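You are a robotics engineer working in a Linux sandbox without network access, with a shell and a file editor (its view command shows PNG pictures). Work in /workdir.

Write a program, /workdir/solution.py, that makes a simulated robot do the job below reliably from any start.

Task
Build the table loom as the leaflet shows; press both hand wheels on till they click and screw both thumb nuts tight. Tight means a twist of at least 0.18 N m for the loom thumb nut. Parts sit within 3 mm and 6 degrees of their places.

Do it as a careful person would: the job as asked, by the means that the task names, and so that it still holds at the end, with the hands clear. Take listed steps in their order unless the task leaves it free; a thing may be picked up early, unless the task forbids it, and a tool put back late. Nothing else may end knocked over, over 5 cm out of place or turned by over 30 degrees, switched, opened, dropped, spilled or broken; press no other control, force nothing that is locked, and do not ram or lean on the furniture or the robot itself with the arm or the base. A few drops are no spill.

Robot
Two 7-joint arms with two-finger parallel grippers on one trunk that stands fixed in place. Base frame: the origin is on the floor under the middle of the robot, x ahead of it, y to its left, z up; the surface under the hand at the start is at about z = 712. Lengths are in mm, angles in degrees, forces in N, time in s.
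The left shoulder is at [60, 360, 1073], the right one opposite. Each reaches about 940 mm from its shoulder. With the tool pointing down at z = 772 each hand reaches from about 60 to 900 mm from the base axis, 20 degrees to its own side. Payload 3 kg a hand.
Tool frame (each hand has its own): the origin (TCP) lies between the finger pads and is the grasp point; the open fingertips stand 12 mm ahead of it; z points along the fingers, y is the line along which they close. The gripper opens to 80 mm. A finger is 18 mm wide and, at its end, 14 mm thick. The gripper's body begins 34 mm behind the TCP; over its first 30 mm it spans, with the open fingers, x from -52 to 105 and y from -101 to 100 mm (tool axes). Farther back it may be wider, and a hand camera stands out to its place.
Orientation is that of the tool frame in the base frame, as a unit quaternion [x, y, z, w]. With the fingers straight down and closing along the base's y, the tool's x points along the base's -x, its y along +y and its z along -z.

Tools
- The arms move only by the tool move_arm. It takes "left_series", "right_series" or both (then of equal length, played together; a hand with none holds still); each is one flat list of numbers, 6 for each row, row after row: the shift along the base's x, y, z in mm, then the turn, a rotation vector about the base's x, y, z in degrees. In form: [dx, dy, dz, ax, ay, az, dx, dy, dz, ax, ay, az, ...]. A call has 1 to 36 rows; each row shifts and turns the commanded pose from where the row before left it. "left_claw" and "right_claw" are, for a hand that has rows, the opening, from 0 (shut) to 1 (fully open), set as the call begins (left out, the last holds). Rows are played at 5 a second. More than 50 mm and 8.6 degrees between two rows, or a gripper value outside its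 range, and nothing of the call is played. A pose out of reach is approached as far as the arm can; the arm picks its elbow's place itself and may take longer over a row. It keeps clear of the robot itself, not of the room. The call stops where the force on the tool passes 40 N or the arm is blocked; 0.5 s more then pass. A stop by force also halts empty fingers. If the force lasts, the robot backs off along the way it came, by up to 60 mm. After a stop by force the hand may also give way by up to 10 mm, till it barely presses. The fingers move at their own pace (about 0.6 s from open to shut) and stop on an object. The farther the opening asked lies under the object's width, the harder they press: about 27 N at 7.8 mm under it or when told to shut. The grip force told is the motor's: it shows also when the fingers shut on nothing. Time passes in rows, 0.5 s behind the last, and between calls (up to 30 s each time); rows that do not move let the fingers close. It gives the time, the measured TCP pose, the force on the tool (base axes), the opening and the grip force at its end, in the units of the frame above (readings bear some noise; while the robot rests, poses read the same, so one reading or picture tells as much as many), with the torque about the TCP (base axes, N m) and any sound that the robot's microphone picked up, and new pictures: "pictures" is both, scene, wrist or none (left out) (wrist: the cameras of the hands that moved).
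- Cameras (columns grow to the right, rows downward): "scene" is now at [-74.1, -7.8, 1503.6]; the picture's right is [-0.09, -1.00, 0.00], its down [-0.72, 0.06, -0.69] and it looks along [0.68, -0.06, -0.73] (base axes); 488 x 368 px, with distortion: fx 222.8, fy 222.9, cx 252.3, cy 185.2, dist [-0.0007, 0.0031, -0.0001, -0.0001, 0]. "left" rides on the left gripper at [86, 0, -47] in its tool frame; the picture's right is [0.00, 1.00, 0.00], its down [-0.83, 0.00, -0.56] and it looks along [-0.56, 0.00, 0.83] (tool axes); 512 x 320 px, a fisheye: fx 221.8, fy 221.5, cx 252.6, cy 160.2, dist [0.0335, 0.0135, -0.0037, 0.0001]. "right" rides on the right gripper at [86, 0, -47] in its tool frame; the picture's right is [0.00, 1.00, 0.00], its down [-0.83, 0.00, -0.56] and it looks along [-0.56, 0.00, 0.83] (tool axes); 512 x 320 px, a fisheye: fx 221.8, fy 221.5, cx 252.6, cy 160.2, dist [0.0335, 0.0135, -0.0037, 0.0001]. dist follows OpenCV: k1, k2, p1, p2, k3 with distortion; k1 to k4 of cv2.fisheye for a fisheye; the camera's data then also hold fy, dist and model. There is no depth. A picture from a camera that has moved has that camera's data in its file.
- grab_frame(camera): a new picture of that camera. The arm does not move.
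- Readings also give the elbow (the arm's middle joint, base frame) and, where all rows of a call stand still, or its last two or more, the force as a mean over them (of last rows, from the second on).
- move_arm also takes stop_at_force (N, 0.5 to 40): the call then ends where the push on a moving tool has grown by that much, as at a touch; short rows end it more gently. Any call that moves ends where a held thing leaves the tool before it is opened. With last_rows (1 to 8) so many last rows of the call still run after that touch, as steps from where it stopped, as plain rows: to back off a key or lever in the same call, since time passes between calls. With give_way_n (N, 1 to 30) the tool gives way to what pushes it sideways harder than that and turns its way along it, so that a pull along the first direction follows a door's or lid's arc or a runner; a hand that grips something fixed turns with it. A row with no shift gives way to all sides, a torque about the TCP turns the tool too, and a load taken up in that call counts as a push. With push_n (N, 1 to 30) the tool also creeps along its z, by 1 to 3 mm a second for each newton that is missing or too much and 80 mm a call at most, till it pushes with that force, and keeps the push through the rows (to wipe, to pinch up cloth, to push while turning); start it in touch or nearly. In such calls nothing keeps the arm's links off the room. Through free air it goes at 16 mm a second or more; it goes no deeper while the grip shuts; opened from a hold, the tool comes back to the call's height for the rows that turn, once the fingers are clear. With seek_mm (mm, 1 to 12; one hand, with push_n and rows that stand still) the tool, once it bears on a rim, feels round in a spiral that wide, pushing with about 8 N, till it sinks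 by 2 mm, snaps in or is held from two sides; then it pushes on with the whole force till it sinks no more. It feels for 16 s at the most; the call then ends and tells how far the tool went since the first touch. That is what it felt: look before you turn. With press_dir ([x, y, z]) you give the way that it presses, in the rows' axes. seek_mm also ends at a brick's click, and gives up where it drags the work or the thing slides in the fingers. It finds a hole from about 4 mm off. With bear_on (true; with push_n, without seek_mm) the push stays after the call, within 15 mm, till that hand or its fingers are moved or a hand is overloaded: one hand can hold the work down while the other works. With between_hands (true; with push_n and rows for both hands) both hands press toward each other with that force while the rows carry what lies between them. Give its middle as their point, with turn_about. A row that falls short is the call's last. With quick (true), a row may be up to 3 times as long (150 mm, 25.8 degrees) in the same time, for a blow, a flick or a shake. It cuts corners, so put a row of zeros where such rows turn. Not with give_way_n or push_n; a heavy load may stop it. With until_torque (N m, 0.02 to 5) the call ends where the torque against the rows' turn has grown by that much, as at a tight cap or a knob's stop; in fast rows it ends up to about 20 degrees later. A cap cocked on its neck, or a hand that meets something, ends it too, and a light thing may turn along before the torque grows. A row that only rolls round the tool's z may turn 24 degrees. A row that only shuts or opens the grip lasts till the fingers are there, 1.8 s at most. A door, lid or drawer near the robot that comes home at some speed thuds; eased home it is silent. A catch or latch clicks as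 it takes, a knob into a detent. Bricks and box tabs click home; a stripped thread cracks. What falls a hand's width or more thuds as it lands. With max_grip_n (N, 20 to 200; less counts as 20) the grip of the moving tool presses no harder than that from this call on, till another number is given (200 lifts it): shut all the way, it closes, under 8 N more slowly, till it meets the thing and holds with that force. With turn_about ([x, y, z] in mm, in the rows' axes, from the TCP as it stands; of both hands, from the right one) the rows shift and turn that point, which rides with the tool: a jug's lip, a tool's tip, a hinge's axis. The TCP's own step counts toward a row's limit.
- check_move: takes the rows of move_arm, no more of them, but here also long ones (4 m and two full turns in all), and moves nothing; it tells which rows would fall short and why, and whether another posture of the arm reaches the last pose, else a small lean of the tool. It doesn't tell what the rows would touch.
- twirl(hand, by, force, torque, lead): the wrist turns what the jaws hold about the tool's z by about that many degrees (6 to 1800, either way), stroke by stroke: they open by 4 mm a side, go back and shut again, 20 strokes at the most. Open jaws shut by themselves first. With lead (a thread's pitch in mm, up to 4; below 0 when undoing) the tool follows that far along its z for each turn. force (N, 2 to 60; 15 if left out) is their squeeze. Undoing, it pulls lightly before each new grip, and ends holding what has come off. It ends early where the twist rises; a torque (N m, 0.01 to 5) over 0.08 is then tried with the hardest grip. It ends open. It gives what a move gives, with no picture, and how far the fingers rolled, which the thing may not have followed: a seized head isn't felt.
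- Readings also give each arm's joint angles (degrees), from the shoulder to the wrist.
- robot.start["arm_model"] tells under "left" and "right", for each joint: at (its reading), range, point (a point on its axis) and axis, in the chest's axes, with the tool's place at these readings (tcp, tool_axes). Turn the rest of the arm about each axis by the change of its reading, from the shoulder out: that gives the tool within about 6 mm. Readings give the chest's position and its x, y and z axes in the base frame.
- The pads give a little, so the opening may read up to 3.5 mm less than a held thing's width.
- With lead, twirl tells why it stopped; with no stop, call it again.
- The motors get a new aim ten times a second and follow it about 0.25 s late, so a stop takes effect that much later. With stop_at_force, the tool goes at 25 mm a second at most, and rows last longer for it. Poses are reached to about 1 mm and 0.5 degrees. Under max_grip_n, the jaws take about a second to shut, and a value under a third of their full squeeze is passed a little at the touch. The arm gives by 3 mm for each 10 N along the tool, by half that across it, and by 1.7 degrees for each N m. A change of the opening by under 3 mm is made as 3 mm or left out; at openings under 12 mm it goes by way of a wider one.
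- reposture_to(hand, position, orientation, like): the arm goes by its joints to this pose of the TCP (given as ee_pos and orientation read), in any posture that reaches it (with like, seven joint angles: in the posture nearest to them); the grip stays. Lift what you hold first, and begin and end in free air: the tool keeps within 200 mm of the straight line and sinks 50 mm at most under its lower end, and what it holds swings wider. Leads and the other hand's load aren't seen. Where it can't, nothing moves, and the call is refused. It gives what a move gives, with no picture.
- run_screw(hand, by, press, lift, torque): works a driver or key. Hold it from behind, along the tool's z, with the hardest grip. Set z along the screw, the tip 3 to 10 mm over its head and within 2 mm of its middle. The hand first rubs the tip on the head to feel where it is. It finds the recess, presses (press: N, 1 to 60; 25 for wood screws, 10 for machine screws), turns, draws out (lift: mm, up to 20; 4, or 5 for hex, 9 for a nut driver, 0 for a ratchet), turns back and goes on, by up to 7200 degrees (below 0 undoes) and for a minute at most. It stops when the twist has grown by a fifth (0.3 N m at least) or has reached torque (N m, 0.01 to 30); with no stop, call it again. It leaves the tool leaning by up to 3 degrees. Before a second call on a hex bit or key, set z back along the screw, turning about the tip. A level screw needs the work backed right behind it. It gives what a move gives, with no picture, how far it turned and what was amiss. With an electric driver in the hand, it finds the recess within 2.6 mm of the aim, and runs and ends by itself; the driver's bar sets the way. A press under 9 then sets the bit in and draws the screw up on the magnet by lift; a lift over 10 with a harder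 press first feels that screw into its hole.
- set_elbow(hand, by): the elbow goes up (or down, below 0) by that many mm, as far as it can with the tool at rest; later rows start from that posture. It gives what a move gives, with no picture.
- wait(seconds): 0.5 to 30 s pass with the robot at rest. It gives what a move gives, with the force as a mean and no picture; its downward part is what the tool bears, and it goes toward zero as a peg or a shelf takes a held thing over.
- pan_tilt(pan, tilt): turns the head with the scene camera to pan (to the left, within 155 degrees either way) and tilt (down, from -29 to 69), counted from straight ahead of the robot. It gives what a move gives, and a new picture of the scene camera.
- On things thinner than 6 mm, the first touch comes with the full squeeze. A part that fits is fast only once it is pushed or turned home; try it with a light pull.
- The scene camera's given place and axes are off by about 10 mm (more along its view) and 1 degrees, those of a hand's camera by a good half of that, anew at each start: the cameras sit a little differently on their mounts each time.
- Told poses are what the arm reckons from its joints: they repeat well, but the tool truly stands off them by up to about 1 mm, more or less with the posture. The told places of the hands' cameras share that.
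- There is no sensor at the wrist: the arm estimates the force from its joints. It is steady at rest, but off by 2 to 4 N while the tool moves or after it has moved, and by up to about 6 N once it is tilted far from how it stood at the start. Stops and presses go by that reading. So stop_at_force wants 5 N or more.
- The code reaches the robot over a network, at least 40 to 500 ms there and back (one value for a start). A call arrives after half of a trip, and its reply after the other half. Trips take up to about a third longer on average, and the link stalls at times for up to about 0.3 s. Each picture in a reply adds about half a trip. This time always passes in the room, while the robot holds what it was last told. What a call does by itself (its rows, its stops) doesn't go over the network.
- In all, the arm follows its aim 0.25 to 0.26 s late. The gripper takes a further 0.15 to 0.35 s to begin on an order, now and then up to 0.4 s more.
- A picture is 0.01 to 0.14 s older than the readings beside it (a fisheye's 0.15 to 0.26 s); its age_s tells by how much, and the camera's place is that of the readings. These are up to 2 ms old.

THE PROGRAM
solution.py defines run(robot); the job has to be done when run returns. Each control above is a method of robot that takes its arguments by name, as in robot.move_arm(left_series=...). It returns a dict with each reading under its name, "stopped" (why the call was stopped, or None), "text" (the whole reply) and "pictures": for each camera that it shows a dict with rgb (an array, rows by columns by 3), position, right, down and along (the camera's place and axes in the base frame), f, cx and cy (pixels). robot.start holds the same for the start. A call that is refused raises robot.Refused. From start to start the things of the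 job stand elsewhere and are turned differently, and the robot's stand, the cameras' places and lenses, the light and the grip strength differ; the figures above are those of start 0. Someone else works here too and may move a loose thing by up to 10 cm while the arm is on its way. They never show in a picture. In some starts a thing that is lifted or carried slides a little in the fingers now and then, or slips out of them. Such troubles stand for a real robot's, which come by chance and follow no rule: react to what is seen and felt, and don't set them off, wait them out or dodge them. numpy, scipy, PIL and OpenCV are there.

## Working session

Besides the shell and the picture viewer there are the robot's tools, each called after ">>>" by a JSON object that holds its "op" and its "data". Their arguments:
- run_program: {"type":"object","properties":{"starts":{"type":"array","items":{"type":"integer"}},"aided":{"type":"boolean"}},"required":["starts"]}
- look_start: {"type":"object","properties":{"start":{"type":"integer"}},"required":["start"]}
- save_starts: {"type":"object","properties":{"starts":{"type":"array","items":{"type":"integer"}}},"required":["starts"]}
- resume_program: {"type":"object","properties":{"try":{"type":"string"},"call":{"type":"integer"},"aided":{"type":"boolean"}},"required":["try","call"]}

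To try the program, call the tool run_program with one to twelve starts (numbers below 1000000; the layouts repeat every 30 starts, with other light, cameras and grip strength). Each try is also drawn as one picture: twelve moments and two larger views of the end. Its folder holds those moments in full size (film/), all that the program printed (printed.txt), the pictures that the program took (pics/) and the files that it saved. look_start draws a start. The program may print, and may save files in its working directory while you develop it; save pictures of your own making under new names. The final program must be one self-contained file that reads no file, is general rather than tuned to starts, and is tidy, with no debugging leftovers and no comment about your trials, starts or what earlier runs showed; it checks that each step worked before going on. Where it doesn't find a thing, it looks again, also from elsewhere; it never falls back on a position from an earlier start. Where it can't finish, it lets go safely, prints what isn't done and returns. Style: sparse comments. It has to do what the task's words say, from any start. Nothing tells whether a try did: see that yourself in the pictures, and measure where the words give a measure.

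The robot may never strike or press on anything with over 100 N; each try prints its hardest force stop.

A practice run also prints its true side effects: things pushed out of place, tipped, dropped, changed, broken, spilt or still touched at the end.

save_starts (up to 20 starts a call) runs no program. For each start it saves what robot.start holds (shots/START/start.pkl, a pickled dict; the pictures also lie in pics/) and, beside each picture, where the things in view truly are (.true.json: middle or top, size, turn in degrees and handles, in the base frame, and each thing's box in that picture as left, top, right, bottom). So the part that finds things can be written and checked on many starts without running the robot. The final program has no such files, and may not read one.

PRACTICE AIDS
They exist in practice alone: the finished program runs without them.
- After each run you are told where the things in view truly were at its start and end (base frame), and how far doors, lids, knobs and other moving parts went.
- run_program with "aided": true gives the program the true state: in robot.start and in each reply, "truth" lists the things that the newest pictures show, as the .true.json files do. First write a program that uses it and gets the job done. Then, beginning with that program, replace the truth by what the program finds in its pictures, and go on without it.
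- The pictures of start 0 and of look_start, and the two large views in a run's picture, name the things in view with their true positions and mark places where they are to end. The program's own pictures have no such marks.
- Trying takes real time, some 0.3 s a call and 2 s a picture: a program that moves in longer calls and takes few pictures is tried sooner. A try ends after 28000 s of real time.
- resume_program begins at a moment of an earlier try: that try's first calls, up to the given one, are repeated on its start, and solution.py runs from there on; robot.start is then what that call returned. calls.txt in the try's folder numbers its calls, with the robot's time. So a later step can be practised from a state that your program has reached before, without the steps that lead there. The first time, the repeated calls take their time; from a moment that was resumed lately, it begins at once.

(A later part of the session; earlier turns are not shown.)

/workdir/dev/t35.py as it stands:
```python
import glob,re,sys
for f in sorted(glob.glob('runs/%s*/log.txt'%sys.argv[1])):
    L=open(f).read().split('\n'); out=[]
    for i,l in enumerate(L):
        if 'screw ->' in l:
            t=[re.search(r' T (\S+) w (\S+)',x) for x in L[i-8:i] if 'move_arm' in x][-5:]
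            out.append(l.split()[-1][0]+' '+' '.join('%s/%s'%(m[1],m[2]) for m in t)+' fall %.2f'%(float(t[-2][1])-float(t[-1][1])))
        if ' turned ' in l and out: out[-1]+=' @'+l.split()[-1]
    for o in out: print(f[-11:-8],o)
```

>>> {"op": "run_program", "data": {"starts": [175,176,177,178,179,181,182,185,186,188,189,194], "aided": true}}

```text
start 175: the program ran to its end; ended at 1333 s after 692 calls; force stops 0; side effects: none; picture: runs/034_start175/film.png
truly, at the start (base frame, mm): loom side middle [665.0, 235.0, 784.0], turned 0.0 degrees; loom side middle [665.0, 175.0, 784.0], turned 0.0 degrees; loom beam middle [727.0, -285.0, 731.0], turned -90.0 degrees; loom rod middle [735.0, -405.0, 726.0], turned -90.0 degrees; blue heddle middle [740.0, 115.0, 757.0], turned -90.0 degrees; loom beam middle [727.0, -345.0, 731.0], turned -90.0 degrees; loom rod middle [735.0, -455.0, 726.0], turned -90.0 degrees; yellow heddle middle [740.0, 60.0, 757.0], turned -90.0 degrees; bearing key middle [593.0, 121.0, 731.0], turned -46.0 degrees; bearing key middle [610.0, -49.0, 731.0], turned 137.0 degrees; bearing key middle [604.0, -132.0, 731.0], turned -62.0 degrees; bearing key middle [637.0, 304.0, 725.0], turned 30.0 degrees; loom top bar middle [543.0, -80.0, 731.0], turned 0.0 degrees; loom shuttle middle [502.0, 90.0, 724.0], turned -177.0 degrees; loom hand wheel middle [580.0, -284.0, 738.0], turned -90.0 degrees; loom thumb nut middle [500.0, -392.0, 719.0], turned 33.0 degrees
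truly, at the end (base frame, mm): loom side middle [777.0, -111.0, 788.0], turned 90.0 degrees; loom side middle [658.0, -111.0, 788.0], turned -90.0 degrees; loom beam middle [710.0, -11.0, 762.0], turned -90.0 degrees; loom rod middle [717.0, -49.0, 774.0], turned -90.0 degrees; blue heddle middle [717.0, -95.0, 791.0], turned -90.0 degrees; loom beam middle [711.0, -211.0, 762.0], turned -90.0 degrees; loom rod middle [717.0, -173.0, 774.0], turned -90.0 degrees; yellow heddle middle [718.0, -127.0, 791.0], turned -90.0 degrees; bearing key middle [657.0, -11.0, 783.0], turned -90.0 degrees; bearing key middle [777.0, -211.0, 783.0], turned -90.0 degrees; bearing key middle [777.0, -11.0, 783.0], turned 90.0 degrees; bearing key middle [658.0, -211.0, 783.0], turned 90.0 degrees; loom top bar middle [718.0, -112.0, 839.0], turned -90.0 degrees; loom shuttle middle [717.0, -112.0, 847.0], turned 90.0 degrees; loom hand wheel middle [636.0, -12.0, 762.0], turned -90.0 degrees; loom thumb nut middle [658.0, -111.0, 850.0], turned 16.0 degrees
The loom is built.

start 176: the program ran to its end; ended at 1433 s after 709 calls; force stops 0; side effects: none; picture: runs/034_start176/film.png
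truly, at the start (base frame, mm): loom side middle [665.0, 235.0, 784.0], turned 0.0 degrees; loom side middle [665.0, 175.0, 784.0], turned 0.0 degrees; loom beam middle [727.0, -284.0, 731.0], turned -90.0 degrees; loom rod middle [735.0, -404.0, 726.0], turned -90.0 degrees; blue heddle middle [740.0, 115.0, 757.0], turned -90.0 degrees; loom beam middle [727.0, -344.0, 731.0], turned -90.0 degrees; loom rod middle [735.0, -454.0, 726.0], turned -90.0 degrees; yellow heddle middle [740.0, 60.0, 757.0], turned -90.0 degrees; bearing key middle [601.0, -68.0, 731.0], turned -116.0 degrees; bearing key middle [602.0, -9.0, 731.0], turned 150.0 degrees; bearing key middle [561.0, 36.0, 731.0], turned 142.0 degrees; bearing key middle [512.0, 118.0, 731.0], turned -163.0 degrees; loom top bar middle [543.0, -80.0, 731.0], turned 0.0 degrees; loom shuttle middle [575.0, -210.0, 726.0], turned -90.0 degrees; loom hand wheel middle [580.0, -284.0, 738.0], turned -90.0 degrees; loom thumb nut middle [613.0, -488.0, 724.0], turned 101.0 degrees
truly, at the end (base frame, mm): loom side middle [777.0, -109.0, 788.0], turned 90.0 degrees; loom side middle [657.0, -108.0, 788.0], turned -90.0 degrees; loom beam middle [711.0, -8.0, 762.0], turned -90.0 degrees; loom rod middle [717.0, -47.0, 774.0], turned 90.0 degrees; blue heddle middle [718.0, -92.0, 791.0], turned -90.0 degrees; loom beam middle [709.0, -208.0, 762.0], turned -90.0 degrees; loom rod middle [716.0, -170.0, 774.0], turned -90.0 degrees; yellow heddle middle [718.0, -124.0, 791.0], turned -90.0 degrees; bearing key middle [777.0, -9.0, 783.0], turned -90.0 degrees; bearing key middle [776.0, -209.0, 783.0], turned -90.0 degrees; bearing key middle [658.0, -8.0, 783.0], turned 90.0 degrees; bearing key middle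 [656.0, -208.0, 783.0], turned 90.0 degrees; loom top bar middle [716.0, -108.0, 839.0], turned 90.0 degrees; loom shuttle middle [717.0, -107.0, 847.0], turned -91.0 degrees; loom hand wheel middle [637.0, -8.0, 762.0], turned -90.0 degrees; loom thumb nut middle [657.0, -108.0, 850.0], turned -84.0 degrees
Setback: lost the key.
Setback: the blue heddle does not go in.
The loom is built.

start 177: the program ran to its end; ended at 1400 s after 708 calls; force stops 0; side effects: none; picture: runs/034_start177/film.png
truly, at the start (base frame, mm): loom side middle [665.0, 235.0, 784.0], turned 0.0 degrees; loom side middle [665.0, 175.0, 784.0], turned 0.0 degrees; loom beam middle [727.0, -285.0, 731.0], turned -90.0 degrees; loom rod middle [735.0, -405.0, 726.0], turned -90.0 degrees; blue heddle middle [740.0, 115.0, 757.0], turned -90.0 degrees; loom beam middle [727.0, -345.0, 731.0], turned -90.0 degrees; loom rod middle [735.0, -455.0, 726.0], turned -90.0 degrees; yellow heddle middle [740.0, 60.0, 757.0], turned -90.0 degrees; bearing key middle [587.0, 137.0, 731.0], turned 89.0 degrees; bearing key middle [630.0, 73.0, 731.0], turned -2.0 degrees; bearing key middle [499.0, 157.0, 725.0], turned -58.0 degrees; bearing key middle [622.0, -269.0, 731.0], turned 139.0 degrees; loom top bar middle [543.0, -80.0, 731.0], turned 0.0 degrees; loom shuttle middle [608.0, -178.0, 726.0], turned 167.0 degrees; loom hand wheel middle [580.0, -284.0, 738.0], turned -90.0 degrees; loom thumb nut middle [588.0, -480.0, 724.0], turned -29.0 degrees
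truly, at the end (base frame, mm): loom side middle [776.0, -109.0, 788.0], turned 90.0 degrees; loom side middle [657.0, -109.0, 788.0], turned -90.0 degrees; loom beam middle [709.0, -9.0, 762.0], turned -90.0 degrees; loom rod middle [717.0, -47.0, 774.0], turned -90.0 degrees; blue heddle middle [717.0, -93.0, 791.0], turned -89.0 degrees; loom beam middle [708.0, -209.0, 762.0], turned -90.0 degrees; loom rod middle [717.0, -171.0, 774.0], turned -89.0 degrees; yellow heddle middle [717.0, -125.0, 791.0], turned -89.0 degrees; bearing key middle [657.0, -10.0, 783.0], turned 90.0 degrees; bearing key middle [776.0, -213.0, 791.0], turned -90.0 degrees; bearing key middle [657.0, -209.0, 783.0], turned -90.0 degrees; bearing key middle [776.0, -8.0, 783.0], turned 90.0 degrees; loom top bar middle [717.0, -109.0, 839.0], turned -89.0 degrees; loom shuttle middle [718.0, -110.0, 847.0], turned 90.0 degrees; loom hand wheel middle [636.0, -9.0, 762.0], turned -90.0 degrees; loom thumb nut middle [657.0, -109.0, 850.0], turned 44.0 degrees
Setback: the nut is not as last seen.
Setback: lost the nut.
The loom is built.

start 178: the program ran to its end; ended at 1206 s after 656 calls; force stops 0; side effects: none; picture: runs/034_start178/film.png
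truly, at the start (base frame, mm): loom side middle [665.0, 235.0, 784.0], turned 0.0 degrees; loom side middle [665.0, 175.0, 784.0], turned 0.0 degrees; loom beam middle [727.0, -285.0, 731.0], turned -90.0 degrees; loom rod middle [735.0, -405.0, 726.0], turned -90.0 degrees; blue heddle middle [740.0, 115.0, 757.0], turned -90.0 degrees; loom beam middle [727.0, -345.0, 731.0], turned -90.0 degrees; loom rod middle [735.0, -455.0, 726.0], turned -90.0 degrees; yellow heddle middle [740.0, 60.0, 757.0], turned -90.0 degrees; bearing key middle [495.0, 202.0, 725.0], turned 8.0 degrees; bearing key middle [598.0, -76.0, 731.0], turned 43.0 degrees; bearing key middle [569.0, 114.0, 731.0], turned -169.0 degrees; bearing key middle [525.0, 68.0, 731.0], turned -49.0 degrees; loom top bar middle [543.0, -80.0, 731.0], turned 0.0 degrees; loom shuttle middle [519.0, -238.0, 726.0], turned -62.0 degrees; loom hand wheel middle [580.0, -284.0, 738.0], turned -90.0 degrees; loom thumb nut middle [605.0, -182.0, 724.0], turned -13.0 degrees
truly, at the end (base frame, mm): loom side middle [776.0, -109.0, 788.0], turned 90.0 degrees; loom side middle [657.0, -109.0, 789.0], turned 90.0 degrees; loom beam middle [710.0, -10.0, 762.0], turned -90.0 degrees; loom rod middle [717.0, -47.0, 774.0], turned 90.0 degrees; blue heddle middle [717.0, -93.0, 791.0], turned -90.0 degrees; loom beam middle [709.0, -209.0, 762.0], turned -90.0 degrees; loom rod middle [716.0, -171.0, 774.0], turned -90.0 degrees; yellow heddle middle [717.0, -125.0, 791.0], turned -90.0 degrees; bearing key middle [656.0, -209.0, 783.0], turned -90.0 degrees; bearing key middle [776.0, -9.0, 783.0], turned -90.0 degrees; bearing key middle [657.0, -9.0, 783.0], turned 90.0 degrees; bearing key middle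 [775.0, -209.0, 783.0], turned -90.0 degrees; loom top bar middle [716.0, -109.0, 839.0], turned 90.0 degrees; loom shuttle middle [716.0, -109.0, 847.0], turned 90.0 degrees; loom hand wheel middle [636.0, -10.0, 762.0], turned -90.0 degrees; loom thumb nut middle [776.0, -109.0, 850.0], turned -42.0 degrees
The loom is built.

start 179: the program ran to its end; ended at 1141 s after 636 calls; force stops 0; side effects: none; picture: runs/034_start179/film.png
truly, at the start (base frame, mm): loom side middle [665.0, 235.0, 784.0], turned 0.0 degrees; loom side middle [665.0, 175.0, 784.0], turned 0.0 degrees; loom beam middle [727.0, -285.0, 731.0], turned -90.0 degrees; loom rod middle [735.0, -405.0, 726.0], turned -90.0 degrees; blue heddle middle [740.0, 115.0, 757.0], turned -90.0 degrees; loom beam middle [727.0, -345.0, 731.0], turned -90.0 degrees; loom rod middle [735.0, -455.0, 726.0], turned -90.0 degrees; yellow heddle middle [740.0, 60.0, 757.0], turned -90.0 degrees; bearing key middle [580.0, 58.0, 731.0], turned -84.0 degrees; bearing key middle [604.0, 8.0, 731.0], turned 139.0 degrees; bearing key middle [537.0, 96.0, 731.0], turned -145.0 degrees; bearing key middle [606.0, -44.0, 731.0], turned 155.0 degrees; loom top bar middle [543.0, -80.0, 731.0], turned 0.0 degrees; loom shuttle middle [535.0, -207.0, 726.0], turned -100.0 degrees; loom hand wheel middle [580.0, -284.0, 738.0], turned -90.0 degrees; loom thumb nut middle [515.0, -446.0, 724.0], turned -70.0 degrees
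truly, at the end (base frame, mm): loom side middle [776.0, -111.0, 788.0], turned 90.0 degrees; loom side middle [656.0, -111.0, 788.0], turned -90.0 degrees; loom beam middle [709.0, -12.0, 762.0], turned -90.0 degrees; loom rod middle [716.0, -49.0, 774.0], turned -89.0 degrees; blue heddle middle [716.0, -95.0, 791.0], turned -90.0 degrees; loom beam middle [709.0, -211.0, 762.0], turned -90.0 degrees; loom rod middle [717.0, -173.0, 774.0], turned -90.0 degrees; yellow heddle middle [716.0, -127.0, 791.0], turned -90.0 degrees; bearing key middle [657.0, -12.0, 783.0], turned -90.0 degrees; bearing key middle [776.0, -211.0, 783.0], turned -90.0 degrees; bearing key middle [657.0, -211.0, 783.0], turned -90.0 degrees; bearing key middle [775.0, -11.0, 783.0], turned 90.0 degrees; loom top bar middle [716.0, -111.0, 839.0], turned -89.0 degrees; loom shuttle middle [717.0, -111.0, 847.0], turned -90.0 degrees; loom hand wheel middle [635.0, -12.0, 762.0], turned -90.0 degrees; loom thumb nut middle [656.0, -111.0, 850.0], turned 167.0 degrees
The loom is built.

start 181: the program ran to its end; ended at 1424 s after 705 calls; force stops 0; side effects: none; picture: runs/034_start181/film.png
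truly, at the start (base frame, mm): loom side middle [665.0, 235.0, 784.0], turned 0.0 degrees; loom side middle [665.0, 175.0, 784.0], turned 0.0 degrees; loom beam middle [727.0, -284.0, 731.0], turned -90.0 degrees; loom rod middle [735.0, -404.0, 726.0], turned -90.0 degrees; blue heddle middle [740.0, 115.0, 757.0], turned -90.0 degrees; loom beam middle [727.0, -344.0, 731.0], turned -90.0 degrees; loom rod middle [735.0, -454.0, 726.0], turned -90.0 degrees; yellow heddle middle [740.0, 60.0, 757.0], turned -90.0 degrees; bearing key middle [614.0, 306.0, 721.0], turned 4.0 degrees; bearing key middle [632.0, 206.0, 731.0], turned 1.0 degrees; bearing key middle [578.0, 67.0, 731.0], turned 150.0 degrees; bearing key middle [604.0, -132.0, 731.0], turned -47.0 degrees; loom top bar middle [543.0, -80.0, 731.0], turned 0.0 degrees; loom shuttle middle [511.0, 103.0, 726.0], turned -11.0 degrees; loom hand wheel middle [580.0, -284.0, 738.0], turned -90.0 degrees; loom thumb nut middle [544.0, -424.0, 724.0], turned 41.0 degrees
truly, at the end (base frame, mm): loom side middle [777.0, -110.0, 789.0], turned 90.0 degrees; loom side middle [658.0, -111.0, 788.0], turned 90.0 degrees; loom beam middle [711.0, -10.0, 762.0], turned -89.0 degrees; loom rod middle [717.0, -49.0, 774.0], turned -90.0 degrees; blue heddle middle [718.0, -95.0, 792.0], turned -90.0 degrees; loom beam middle [711.0, -210.0, 762.0], turned -90.0 degrees; loom rod middle [718.0, -172.0, 774.0], turned -90.0 degrees; yellow heddle middle [718.0, -126.0, 792.0], turned 90.0 degrees; bearing key middle [777.0, -210.0, 783.0], turned -90.0 degrees; bearing key middle [658.0, -11.0, 783.0], turned 90.0 degrees; bearing key middle [659.0, -210.0, 783.0], turned -90.0 degrees; bearing key middle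 [777.0, -10.0, 783.0], turned -90.0 degrees; loom top bar middle [717.0, -110.0, 839.0], turned 90.0 degrees; loom shuttle middle [717.0, -111.0, 847.0], turned 90.0 degrees; loom hand wheel middle [637.0, -11.0, 762.0], turned -89.0 degrees; loom hand wheel middle [637.0, -210.0, 762.0], turned -90.0 degrees
Setback: the right hand did not get through: out of reach.
The loom is built.

start 182: the program ran to its end; ended at 1405 s after 741 calls; force stops 0; side effects: none; picture: runs/034_start182/film.png
truly, at the start (base frame, mm): loom side middle [665.0, 235.0, 784.0], turned 0.0 degrees; loom side middle [665.0, 175.0, 784.0], turned 0.0 degrees; loom beam middle [727.0, -285.0, 731.0], turned -90.0 degrees; loom rod middle [735.0, -405.0, 726.0], turned -90.0 degrees; blue heddle middle [740.0, 115.0, 757.0], turned -90.0 degrees; loom beam middle [727.0, -345.0, 731.0], turned -90.0 degrees; loom rod middle [735.0, -455.0, 726.0], turned -90.0 degrees; yellow heddle middle [740.0, 60.0, 757.0], turned -90.0 degrees; bearing key middle [645.0, 108.0, 731.0], turned -70.0 degrees; bearing key middle [516.0, 120.0, 731.0], turned -105.0 degrees; bearing key middle [652.0, 299.0, 725.0], turned 153.0 degrees; loom top bar middle [543.0, -80.0, 731.0], turned 0.0 degrees; loom shuttle middle [513.0, -243.0, 726.0], turned -13.0 degrees; loom hand wheel middle [580.0, -284.0, 738.0], turned -90.0 degrees; loom thumb nut middle [512.0, -343.0, 724.0], turned 123.0 degrees; loom hand wheel middle [580.0, -344.0, 738.0], turned -90.0 degrees
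truly, at the end (base frame, mm): loom side middle [776.0, -110.0, 788.0], turned 90.0 degrees; loom side middle [657.0, -109.0, 788.0], turned 90.0 degrees; loom beam middle [710.0, -10.0, 762.0], turned -91.0 degrees; loom rod middle [718.0, -48.0, 774.0], turned -90.0 degrees; blue heddle middle [718.0, -94.0, 791.0], turned -90.0 degrees; loom beam middle [710.0, -209.0, 762.0], turned -91.0 degrees; loom rod middle [718.0, -172.0, 774.0], turned -90.0 degrees; yellow heddle middle [718.0, -126.0, 791.0], turned -90.0 degrees; bearing key middle [657.0, -10.0, 783.0], turned 90.0 degrees; bearing key middle [776.0, -210.0, 783.0], turned 90.0 degrees; bearing key middle [658.0, -209.0, 783.0], turned -90.0 degrees; bearing key middle [776.0, -10.0, 783.0], turned -90.0 degrees; loom top bar middle [717.0, -111.0, 839.0], turned -90.0 degrees; loom shuttle middle [718.0, -110.0, 847.0], turned -90.0 degrees; loom hand wheel middle [636.0, -9.0, 762.0], turned -91.0 degrees; loom thumb nut middle [776.0, -110.0, 850.0], turned 15.0 degrees
Setback: the key is not as last seen.
Setback: lost the key.
The loom is built.

start 185: the program ran to its end; ended at 377 s after 193 calls; force stops 0; side effects: none; picture: runs/034_start185/film.png
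truly, at the start (base frame, mm): loom side middle [665.0, 235.0, 784.0], turned 0.0 degrees; loom side middle [665.0, 175.0, 784.0], turned 0.0 degrees; loom beam middle [727.0, -285.0, 731.0], turned -90.0 degrees; loom rod middle [735.0, -405.0, 726.0], turned -90.0 degrees; blue heddle middle [740.0, 115.0, 757.0], turned -90.0 degrees; loom beam middle [727.0, -345.0, 731.0], turned -90.0 degrees; loom rod middle [735.0, -455.0, 726.0], turned -90.0 degrees; yellow heddle middle [740.0, 60.0, 757.0], turned -90.0 degrees; bearing key middle [596.0, 284.0, 725.0], turned 0.0 degrees; bearing key middle [501.0, 41.0, 725.0], turned -78.0 degrees; bearing key middle [689.0, 146.0, 731.0], turned -178.0 degrees; bearing key middle [835.0, 35.0, 725.0], turned 106.0 degrees; loom top bar middle [543.0, -80.0, 731.0], turned 0.0 degrees; loom shuttle middle [508.0, -210.0, 726.0], turned 40.0 degrees; loom hand wheel middle [580.0, -284.0, 738.0], turned -90.0 degrees; loom thumb nut middle [605.0, -430.0, 724.0], turned -90.0 degrees
truly, at the end (base frame, mm): loom side middle [666.0, 324.0, 730.0], turned -3.0 degrees; loom side middle [655.0, -110.0, 788.0], turned 90.0 degrees; loom beam middle [727.0, -285.0, 731.0], turned -90.0 degrees; loom rod middle [735.0, -405.0, 726.0], turned -90.0 degrees; blue heddle middle [658.0, 115.0, 757.0], turned -90.0 degrees; loom beam middle [727.0, -345.0, 731.0], turned -90.0 degrees; loom rod middle [735.0, -455.0, 726.0], turned -90.0 degrees; yellow heddle middle [658.0, 57.0, 757.0], turned -87.0 degrees; bearing key middle [501.0, 41.0, 725.0], turned -78.0 degrees; bearing key middle [689.0, 146.0, 731.0], turned -178.0 degrees; bearing key middle [843.0, 121.0, 725.0], turned 141.0 degrees; loom top bar middle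 [543.0, -80.0, 731.0], turned 0.0 degrees; loom shuttle middle [508.0, -210.0, 726.0], turned 40.0 degrees; loom hand wheel middle [580.0, -284.0, 738.0], turned -90.0 degrees; loom thumb nut middle [605.0, -430.0, 724.0], turned -90.0 degrees; loom hand wheel middle [580.0, -344.0, 738.0], turned -90.0 degrees
Setback: the key is not as last seen.
Setback: lost the key.
Setback: lost the side.
Setback: no way to take the side.
Setback: no way to take the side.
Setback: no way to take the side.
Setback: no way to take the side.
Setback: no way to take the side.
Setback: no way to take the side.
Setback: no way to take the side.
Setback: no way to take the side.
Setback: no way to take the side.
Setback: no way to take the side.
Setback: no way to take the side.
Setback: no way to take the side.
Setback: no way to take the side.
Setback: no way to take the side.
Setback: no way to take the side.
Setback: no way to take the side.
Setback: no way to take the side.
Setback: no way to take the side.
Setback: no way to take the side.
Not done: far side, left beam, right beam, far left key, near left key, far right key, near right key, left wheel, right wheel, left rod, right rod, blue heddle, yellow heddle, bar, far nut, near nut, shuttle.

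start 186: the program ran to its end; ended at 1515 s after 737 calls; force stops 0; side effects: none; picture: runs/034_start186/film.png
truly, at the start (base frame, mm): loom side middle [665.0, 235.0, 784.0], turned 0.0 degrees; loom side middle [665.0, 175.0, 784.0], turned 0.0 degrees; loom beam middle [727.0, -285.0, 731.0], turned -90.0 degrees; loom rod middle [735.0, -405.0, 726.0], turned -90.0 degrees; blue heddle middle [740.0, 115.0, 757.0], turned -90.0 degrees; loom beam middle [727.0, -345.0, 731.0], turned -90.0 degrees; loom rod middle [735.0, -455.0, 726.0], turned -90.0 degrees; yellow heddle middle [740.0, 60.0, 757.0], turned -90.0 degrees; bearing key middle [630.0, 73.0, 731.0], turned 119.0 degrees; bearing key middle [514.0, 35.0, 731.0], turned -171.0 degrees; bearing key middle [585.0, 42.0, 731.0], turned -102.0 degrees; bearing key middle [595.0, -207.0, 731.0], turned 51.0 degrees; loom top bar middle [543.0, -80.0, 731.0], turned 0.0 degrees; loom shuttle middle [613.0, -286.0, 726.0], turned 179.0 degrees; loom hand wheel middle [580.0, -284.0, 738.0], turned -90.0 degrees; loom thumb nut middle [699.0, -498.0, 719.0], turned 1.0 degrees
truly, at the end (base frame, mm): loom side middle [777.0, -111.0, 788.0], turned 90.0 degrees; loom side middle [658.0, -111.0, 788.0], turned 90.0 degrees; loom beam middle [710.0, -11.0, 762.0], turned -90.0 degrees; loom rod middle [717.0, -50.0, 774.0], turned 90.0 degrees; blue heddle middle [718.0, -95.0, 791.0], turned -90.0 degrees; loom beam middle [710.0, -211.0, 762.0], turned -90.0 degrees; loom rod middle [717.0, -174.0, 774.0], turned -90.0 degrees; yellow heddle middle [718.0, -127.0, 791.0], turned -90.0 degrees; bearing key middle [657.0, -11.0, 783.0], turned -90.0 degrees; bearing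 key middle [658.0, -211.0, 783.0], turned 90.0 degrees; bearing key middle [776.0, -211.0, 783.0], turned -90.0 degrees; bearing key middle [776.0, -11.0, 783.0], turned -90.0 degrees; loom top bar middle [717.0, -111.0, 839.0], turned 90.0 degrees; loom shuttle middle [717.0, -112.0, 847.0], turned -90.0 degrees; loom hand wheel middle [636.0, -11.0, 762.0], turned -90.0 degrees; loom thumb nut middle [658.0, -111.0, 850.0], turned 177.0 degrees
Setback: lost the key.
Setback: the yellow heddle does not go in.
The loom is built.

start 188: the program ran to its end; ended at 1952 s after 1051 calls; force stops 0; side effects: none; picture: runs/034_start188/film.png
truly, at the start (base frame, mm): loom side middle [665.0, 235.0, 784.0], turned 0.0 degrees; loom side middle [665.0, 175.0, 784.0], turned 0.0 degrees; loom beam middle [727.0, -285.0, 731.0], turned -90.0 degrees; loom rod middle [735.0, -405.0, 726.0], turned -90.0 degrees; blue heddle middle [740.0, 115.0, 757.0], turned -90.0 degrees; loom beam middle [727.0, -345.0, 731.0], turned -90.0 degrees; loom rod middle [735.0, -455.0, 726.0], turned -90.0 degrees; yellow heddle middle [740.0, 60.0, 757.0], turned -90.0 degrees; bearing key middle [587.0, 42.0, 731.0], turned 132.0 degrees; bearing key middle [612.0, -102.0, 731.0], turned 70.0 degrees; bearing key middle [600.0, -51.0, 731.0], turned -144.0 degrees; bearing key middle [611.0, 300.0, 725.0], turned 168.0 degrees; loom top bar middle [543.0, -80.0, 731.0], turned 0.0 degrees; loom shuttle middle [519.0, -234.0, 726.0], turned 142.0 degrees; loom hand wheel middle [580.0, -284.0, 738.0], turned -90.0 degrees; loom thumb nut middle [639.0, -446.0, 724.0], turned 15.0 degrees
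truly, at the end (base frame, mm): loom side middle [776.0, -109.0, 788.0], turned 90.0 degrees; loom side middle [657.0, -109.0, 789.0], turned -90.0 degrees; loom beam middle [710.0, -9.0, 762.0], turned -90.0 degrees; loom rod middle [717.0, -47.0, 774.0], turned -90.0 degrees; blue heddle middle [718.0, -93.0, 791.0], turned -90.0 degrees; loom beam middle [710.0, -209.0, 762.0], turned -90.0 degrees; loom rod middle [717.0, -171.0, 774.0], turned -90.0 degrees; yellow heddle middle [717.0, -125.0, 791.0], turned -90.0 degrees; bearing key middle [657.0, -209.0, 783.0], turned -90.0 degrees; bearing key middle [657.0, -9.0, 783.0], turned 90.0 degrees; bearing key middle [776.0, -209.0, 783.0], turned -90.0 degrees; bearing key middle [776.0, -10.0, 783.0], turned -90.0 degrees; loom top bar middle [717.0, -110.0, 839.0], turned -90.0 degrees; loom shuttle middle [718.0, -109.0, 847.0], turned 90.0 degrees; loom hand wheel middle [636.0, -9.0, 762.0], turned -90.0 degrees; loom thumb nut middle [776.0, -109.0, 850.0], turned -90.0 degrees
Setback: lost the key.
Setback: no way to take the key.
Setback: no way to take the key.
Setback: no way to take the key.
Setback: no grip on the key.
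Setback: no way to take the key.
Setback: no way to take the key.
Setback: no way to take the key.
Setback: no way to take the key.
Setback: no way to take the key.
Setback: no way to take the key.
Setback: no way to take the key.
Setback: lost the wheel.
Setback: the yellow heddle does not go in.
Setback: lost the yellow heddle.
Setback: the yellow heddle does not go in.
Setback: the yellow heddle does not go in.
The loom is built.

start 189: the program ran to its end; ended at 1530 s after 769 calls; force stops 0; side effects: none; picture: runs/034_start189/film.png
truly, at the start (base frame, mm): loom side middle [665.0, 235.0, 784.0], turned 0.0 degrees; loom side middle [665.0, 175.0, 784.0], turned 0.0 degrees; loom beam middle [727.0, -285.0, 731.0], turned -90.0 degrees; loom rod middle [735.0, -405.0, 726.0], turned -90.0 degrees; blue heddle middle [740.0, 115.0, 757.0], turned -90.0 degrees; loom beam middle [727.0, -345.0, 731.0], turned -90.0 degrees; loom rod middle [735.0, -455.0, 726.0], turned -90.0 degrees; yellow heddle middle [740.0, 60.0, 757.0], turned -90.0 degrees; bearing key middle [513.0, 88.0, 731.0], turned 118.0 degrees; bearing key middle [511.0, 20.0, 731.0], turned 162.0 degrees; bearing key middle [851.0, -17.0, 721.0], turned 116.0 degrees; bearing key middle [655.0, 304.0, 721.0], turned -170.0 degrees; loom top bar middle [543.0, -80.0, 731.0], turned 0.0 degrees; loom shuttle middle [548.0, -213.0, 726.0], turned -121.0 degrees; loom hand wheel middle [580.0, -284.0, 738.0], turned -90.0 degrees; loom thumb nut middle [626.0, -448.0, 724.0], turned 89.0 degrees
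truly, at the end (base frame, mm): loom side middle [778.0, -109.0, 788.0], turned 90.0 degrees; loom side middle [658.0, -109.0, 788.0], turned 90.0 degrees; loom beam middle [712.0, -9.0, 762.0], turned -90.0 degrees; loom rod middle [717.0, -47.0, 774.0], turned 90.0 degrees; blue heddle middle [718.0, -93.0, 791.0], turned -90.0 degrees; loom beam middle [711.0, -209.0, 762.0], turned -90.0 degrees; loom rod middle [718.0, -171.0, 774.0], turned -90.0 degrees; yellow heddle middle [719.0, -125.0, 791.0], turned -90.0 degrees; bearing key middle [658.0, -209.0, 783.0], turned -90.0 degrees; bearing key middle [777.0, -209.0, 783.0], turned 90.0 degrees; bearing key middle [778.0, -9.0, 783.0], turned 90.0 degrees; bearing key middle [658.0, -9.0, 783.0], turned 90.0 degrees; loom top bar middle [717.0, -109.0, 839.0], turned 90.0 degrees; loom shuttle middle [718.0, -109.0, 847.0], turned 90.0 degrees; loom hand wheel middle [638.0, -10.0, 762.0], turned -90.0 degrees; loom thumb nut middle [658.0, -109.0, 850.0], turned -106.0 degrees
Setback: the blue heddle does not go in.
The loom is built.

start 194: the program ran to its end; ended at 1638 s after 740 calls; force stops 0; side effects: none; picture: runs/034_start194/film.png
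truly, at the start (base frame, mm): loom side middle [665.0, 235.0, 784.0], turned 0.0 degrees; loom side middle [665.0, 175.0, 784.0], turned 0.0 degrees; loom beam middle [727.0, -285.0, 731.0], turned -90.0 degrees; loom rod middle [735.0, -405.0, 726.0], turned -90.0 degrees; blue heddle middle [740.0, 115.0, 757.0], turned -90.0 degrees; loom beam middle [727.0, -345.0, 731.0], turned -90.0 degrees; loom rod middle [735.0, -455.0, 726.0], turned -90.0 degrees; yellow heddle middle [740.0, 60.0, 757.0], turned -90.0 degrees; bearing key middle [569.0, 57.0, 731.0], turned -156.0 degrees; bearing key middle [498.0, 57.0, 725.0], turned -28.0 degrees; bearing key middle [593.0, 285.0, 725.0], turned 88.0 degrees; bearing key middle [495.0, 129.0, 725.0], turned -84.0 degrees; loom top bar middle [543.0, -80.0, 731.0], turned 0.0 degrees; loom shuttle middle [599.0, -167.0, 726.0], turned -170.0 degrees; loom hand wheel middle [580.0, -284.0, 738.0], turned -90.0 degrees; loom thumb nut middle [516.0, -321.0, 724.0], turned -91.0 degrees
truly, at the end (base frame, mm): loom side middle [777.0, -108.0, 788.0], turned 90.0 degrees; loom side middle [657.0, -108.0, 788.0], turned 90.0 degrees; loom beam middle [710.0, -8.0, 762.0], turned -90.0 degrees; loom rod middle [717.0, -46.0, 774.0], turned -90.0 degrees; blue heddle middle [717.0, -93.0, 791.0], turned -90.0 degrees; loom beam middle [709.0, -208.0, 762.0], turned -90.0 degrees; loom rod middle [716.0, -170.0, 774.0], turned -90.0 degrees; yellow heddle middle [716.0, -124.0, 791.0], turned -90.0 degrees; bearing key middle [777.0, -8.0, 783.0], turned 90.0 degrees; bearing key middle [778.0, -208.0, 783.0], turned 90.0 degrees; bearing key middle [658.0, -8.0, 783.0], turned 89.0 degrees; bearing key middle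 [657.0, -208.0, 783.0], turned -90.0 degrees; loom top bar middle [717.0, -108.0, 839.0], turned -89.0 degrees; loom shuttle middle [718.0, -109.0, 847.0], turned 90.0 degrees; loom hand wheel middle [637.0, -8.0, 762.0], turned -90.0 degrees; loom thumb nut middle [778.0, -108.0, 852.0], turned -98.0 degrees
Setback: lost the blue heddle.
Setback: the blue heddle does not go in.
Setback: the blue heddle does not go in.
The loom is built.
```

```bash
cd /workdir && cp -r src src_034; python3 dev/t35.py 034; grep "watch.*key" runs/034*/log.txt | cut -c10-170; grep -h "tighten\|review" runs/034_start177/log.txt
```

```text
175 T 0.02/34.5 0.01/23.5 0.12/23.5 0.46/23.5 0.09/34.5 fall 0.37 @2133
175 T 0.18/24.9 0.1/24.6 0.15/23.5 0.43/23.5 -0.02/34.5 fall 0.45 @2178
176 T 0.14/23.4 0.15/23.4 0.3/23.4 0.45/23.7 0.0/33.6 fall 0.45 @2145
176 T 0.11/23.4 0.23/23.4 0.3/23.4 0.51/23.7 0.12/33.6 fall 0.39 @2160
177 T -0.29/23.5 -0.02/23.5 -0.05/23.5 0.38/23.5 0.11/33.6 fall 0.27 @2148
177 T -0.02/33.9 -0.12/33.9 -0.09/24.4 0.21/25.2 0.06/34.2 fall 0.15 @2151
178 T -0.24/23.5 -0.04/23.5 0.15/23.5 0.3/23.8 -0.13/33.6 fall 0.43 @2148
178 T -0.31/34.4 -0.25/34.4 -0.09/23.5 0.22/23.5 -0.03/33.6 fall 0.25 @2139
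179 T -0.05/23.5 -0.11/23.5 0.14/23.5 0.41/23.5 0.16/34.3 fall 0.25 @2127
179 T 0.14/23.5 0.22/23.5 0.25/24.0 0.09/25.0 -0.09/34.1 fall 0.18 @2163
181 T 0.24/34.3 0.16/34.3 0.27/23.4 0.44/23.4 0.19/33.5 fall 0.25 @2139
181 T 0.18/34.3 0.26/23.4 0.35/23.4 0.58/23.4 0.16/34.6 fall 0.42 @2151
182 T 0.08/34.4 0.07/34.4 0.06/23.7 0.21/24.1 -0.09/34.0 fall 0.30 @2151
182 T 0.02/23.3 0.03/23.3 0.16/23.3 0.52/23.7 0.0/34.4 fall 0.52 @2145
186 T 0.12/34.4 0.23/24.0 0.36/24.0 0.28/24.8 -0.03/34.0 fall 0.31 @2151
186 T -0.02/34.4 0.01/34.4 0.09/24.0 0.4/23.6 0.09/33.6 fall 0.31 @2139
188 T 0.25/34.3 0.09/34.3 0.19/23.6 0.4/23.6 -0.05/33.7 fall 0.45 @2148
188 T 0.1/23.5 0.12/23.5 0.22/23.5 0.4/23.5 0.06/34.3 fall 0.34 @2148
189 T -0.06/23.4 0.15/23.4 0.28/23.4 0.32/23.4 -0.08/33.5 fall 0.40 @2148
189 T -0.02/34.6 0.1/23.7 0.12/23.7 0.52/23.7 -0.07/33.5 fall 0.59 @2151
194 T 0.09/33.7 0.07/33.7 0.15/23.7 0.28/23.7 -0.05/33.7 fall 0.33 @1419
194 T 0.23/33.5 0.13/33.5 0.26/24.1 0.36/25.0 0.03/33.9 fall 0.33 @2208
start175/log.txt: 547 1018.6   watch claw w 34.5 F [0.9 -2.0 -0.8] key[60, 99, 55] t19
start175/log.txt: 552 1028.6   watch claw w 34.5 F [-0.5 -1.2 -0.2] key[60, 102, 50] t0
start175/log.txt: 647 1265.0   watch claw w 34.5 F [1.4 -0.4 2.1] key[59, 100, 49] t0
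start177/log.txt: 574 1112.1   watch claw w 33.6 F [-0.3 0.7 -1.3] key[62, 99, 50] t0 bar[2, 0, 106] t0
start177/log.txt: 627 1251.9   watch claw w 33.6 F [0.8 0.3 -1.3] beam[-10, -100, 29] t90 key[59, -103, 58] t71 key[59, 101, 50] t0
start182/log.txt: 666 1291.4   watch claw w 33.7 F [0.5 -0.3 1.0] key[59, 100, 50] t0
start186/log.txt: 697 1454.2   watch claw w 33.6 F [-0.5 -0.4 0.6] key[59, 100, 50] t0
start189/log.txt: 628 1228.1   watch claw w 33.5 F [-1.7 -0.3 -1.8] blue[-1, 16, 58] t0 key[59, -103, 54] t17
start194/log.txt: 579 1246.0   watch claw w 33.7 F [-1.5 0.3 2.1] key[59, 101, 51] t0
 502  919.6 tighten far nut
 595 1144.3 tighten near nut
 672 1349.6  review
```

```bash
cd /workdir; echo 177; awk '$1>=620 && $1<=628' runs/034_start177/log.txt | cut -c1-130;  awk '$1>=672 && $1<=690' runs/034_start177/log.txt | grep "track\|seated" | cut -c1-170; echo 175; awk '$1>=540 && $1<=553' runs/034_start175/log.txt | cut -c1-130; echo 189; grep tighten runs/034_start189/log.txt; awk '$1>=622 && $1<=629' runs/034_start189/log.txt | cut -c1-130; echo 194; grep "tighten\|screw" runs/034_start194/log.txt
```

```text
177
 620 1226.4   . move_arm r [657.3 -109.7 862.1] F [0.3 0.1 -1.5] T -0.08 w 33.6 
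 621 1227.9   . move_arm r [657.3 -109.6 862.1] F [0.1 -0.1 -1.3] T -0.09 w 23.8 
 622 1233.0   . move_arm r [657.5 -109.7 861.7] F [-0.7 -0.3 -2.4] T -0.01 w 23.8 
 623 1234.3   . move_arm r [657.5 -109.6 861.8] F [-0.4 0.1 -2.3] T 0.01 w 33.6 
 624 1239.5   . move_arm r [657.4 -109.5 862.2] F [-0.3 1.5 -1.7] T -0.08 w 33.6 
 625 1241.7   . move_arm r [657.5 -109.5 861.7] F [0.2 1.1 -1.5] T -0.24 w 23.8 
 626 1250.0   . move_arm r [657.7 -109.8 861.5] F [0.4 0.4 -1.2] T -0.01 w 23.8 
 627 1251.9   watch claw w 33.6 F [0.8 0.3 -1.3] beam[-10, -100, 29] t90 key[59, -103, 58] t71 key[59, 101, 50] t0
 627 1251.9   . move_arm r [657.2 -109.6 861.9] F [0.8 0.3 -1.3] T -0.1 w 33.6 
 628 1257.1   . move_arm r [657.4 -109.4 862.1] F [-0.1 0.9 -1.1] T 0.02 w 33.6 
 672 1349.6   track nut (v672) mark 1.77 [0.5 0.1 -0.2 -0.7 -0.7 0.1] TRUE err[-0.6 0.2 1.3] yaw 90.7/44 tilt 0.9/0
 672 1349.6   track nut (v672) mark 1.77 [0.4 0.3 -0.4 -1.0 -1.1 0.7] TRUE err[-0.7 0.4 1.1] yaw 91.3/44 tilt 1.4/0
 672 1349.6  shows_seated -> True
 675 1353.2    track key (v675) mark 1.36 [0.2 0.1 0.1 -0.1 0.5 -0.2] TRUE err[-0.8 -0.1 0.8] yaw 90.3/90 tilt 0.6/0
 675 1353.2    track key (v675) mark 1.55 [-0.4 1.0 -1.2 1.1 -3.0 -1.3] TRUE err[-1.3 0.7 -0.5] yaw 89.2/90 tilt 3.2/0
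 675 1353.2   shows_seated -> True
 677 1355.4    track key (v677) mark 1.23 [0.5 -0.5 -0.4 -0.3 -0.6 -0.4] TRUE err[-0.4 -0.1 0.8] yaw 89.8/90 tilt 0.6/0
 677 1355.4    track key (v677) mark 1.29 [0.1 -0.1 -1.5 -0.5 -2.1 -0.5] TRUE err[-0.8 0.3 -0.3] yaw 89.7/90 tilt 2.1/0
 677 1355.4   shows_seated -> True
 681 1360.8    track key (v681) mark 0.88 [-1.3 -1.0 -0.1 0.6 -1.0 0.1] TRUE err[-1.5 3.8 -7.0] yaw 90.3/90 tilt 1.1/71
 681 1360.8    track key (v681) mark 0.98 [-1.4 -2.3 1.4 -3.0 -5.2 -1.3] TRUE err[-1.6 2.6 -5.5] yaw 88.7/90 tilt 5.9/71
 681 1360.8   shows_seated -> True
 685 1365.4    track key (v685) mark 1.83 [0.3 -0.4 -0.2 -0.2 0.1 -0.6] TRUE err[-0.9 -0.0 0.6] yaw 89.5/90 tilt 0.3/0
 685 1365.4    track key (v685) mark 1.83 [0.4 -0.7 -0.0 -0.9 -0.4 -0.9] TRUE err[-0.8 -0.3 0.8] yaw 89.1/90 tilt 0.9/0
 685 1365.4   shows_seated -> True
 687 1369.3   track shuttle (v687) mark 1.83 [1.9 0.1 0.2 0.1 0.3 -0.3] TRUE err[-0.3 0.6 0.6] yaw 179.7/90 tilt 0.3/0
175
 540 1011.0   . move_arm r [777.9 -110.8 861.5] F [0.0 -1.9 -0.3] T 0.1 w 23.5 
 541 1012.1   . move_arm r [777.9 -110.9 861.4] F [-0.5 -2.8 0.7] T 0.05 w 23.5 
 542 1013.2   . move_arm r [778.0 -111.0 861.4] F [1.0 -2.5 1.1] T 0.03 w 23.5 
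 543 1014.3   . move_arm r [777.8 -111.0 861.4] F [0.2 -3.9 1.8] T -0.11 w 23.5 
 544 1015.4   . move_arm r [777.7 -110.7 861.4] F [-0.1 -2.4 -0.7] T 0.0 w 23.5 
 545 1016.5   . move_arm r [777.8 -110.8 861.3] F [0.6 -2.5 -0.1] T -0.01 w 23.5 
 546 1017.4   . move_arm r [777.8 -110.8 861.3] F [1.3 -2.4 -0.8] T -0.13 w 23.5 
 547 1018.6   watch claw w 34.5 F [0.9 -2.0 -0.8] key[60, 99, 55] t19
 547 1018.6   . move_arm r [777.8 -110.8 861.4] F [0.9 -2.0 -0.8] T -0.12 w 34.5 
 548 1023.8   . move_arm r [777.9 -109.6 861.3] F [0.6 -0.5 -0.3] T 0.02 w 34.5 
 549 1025.3   . move_arm r [778.0 -110.3 861.3] F [0.2 -0.4 -0.4] T 0.01 w 23.5 
 550 1026.4   . move_arm r [778.0 -110.3 861.2] F [0.3 -0.5 0.0] T 0.12 w 23.5 
 551 1027.5   . move_arm r [777.9 -110.3 861.2] F [-0.7 -2.2 0.2] T 0.46 w 23.5 
 552 1028.6   watch claw w 34.5 F [-0.5 -1.2 -0.2] key[60, 102, 50] t0
 552 1028.6   . move_arm r [777.9 -110.2 861.4] F [-0.5 -1.2 -0.2] T 0.09 w 34.5 
 552 1028.6  screw -> True
189
 556 1037.3 tighten far nut
 652 1267.9 tighten near nut
 622 1216.5   . move_arm r [778.8 -109.2 861.3] F [0.3 -0.7 -1.2] T 0.02 w 34.6 
 623 1222.0   . move_arm r [778.8 -108.9 861.5] F [-1.8 -0.1 0.7] T -0.11 w 34.6 
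 624 1223.2   . move_arm r [778.7 -109.3 861.4] F [-0.6 -0.2 0.2] T -0.06 w 23.4 
 625 1224.3   . move_arm r [778.6 -109.2 861.3] F [-1.0 -1.1 0.0] T 0.15 w 23.4 
 626 1225.6   . move_arm r [778.4 -109.3 861.3] F [-1.2 -1.3 -1.5] T 0.28 w 23.4 
 627 1226.8   . move_arm r [778.7 -109.3 861.3] F [-2.0 -0.1 -2.4] T 0.32 w 23.4 
 628 1228.1   watch claw w 33.5 F [-1.7 -0.3 -1.8] blue[-1, 16, 58] t0 key[59, -103, 54] t17
 628 1228.1   . move_arm r [778.6 -109.3 861.4] F [-1.7 -0.3 -1.8] T -0.08 w 33.5 
 628 1228.1  screw -> True
194
 551 1145.0 tighten far nut
 555 1154.4  screw right far nut [778.1 -108.2 860.6]
 587 1275.2  screw -> True
 611 1320.8 tighten near nut
 615 1330.9  screw right near nut [657.6 -108.3 861.1]
 700 1566.6  screw -> True
```

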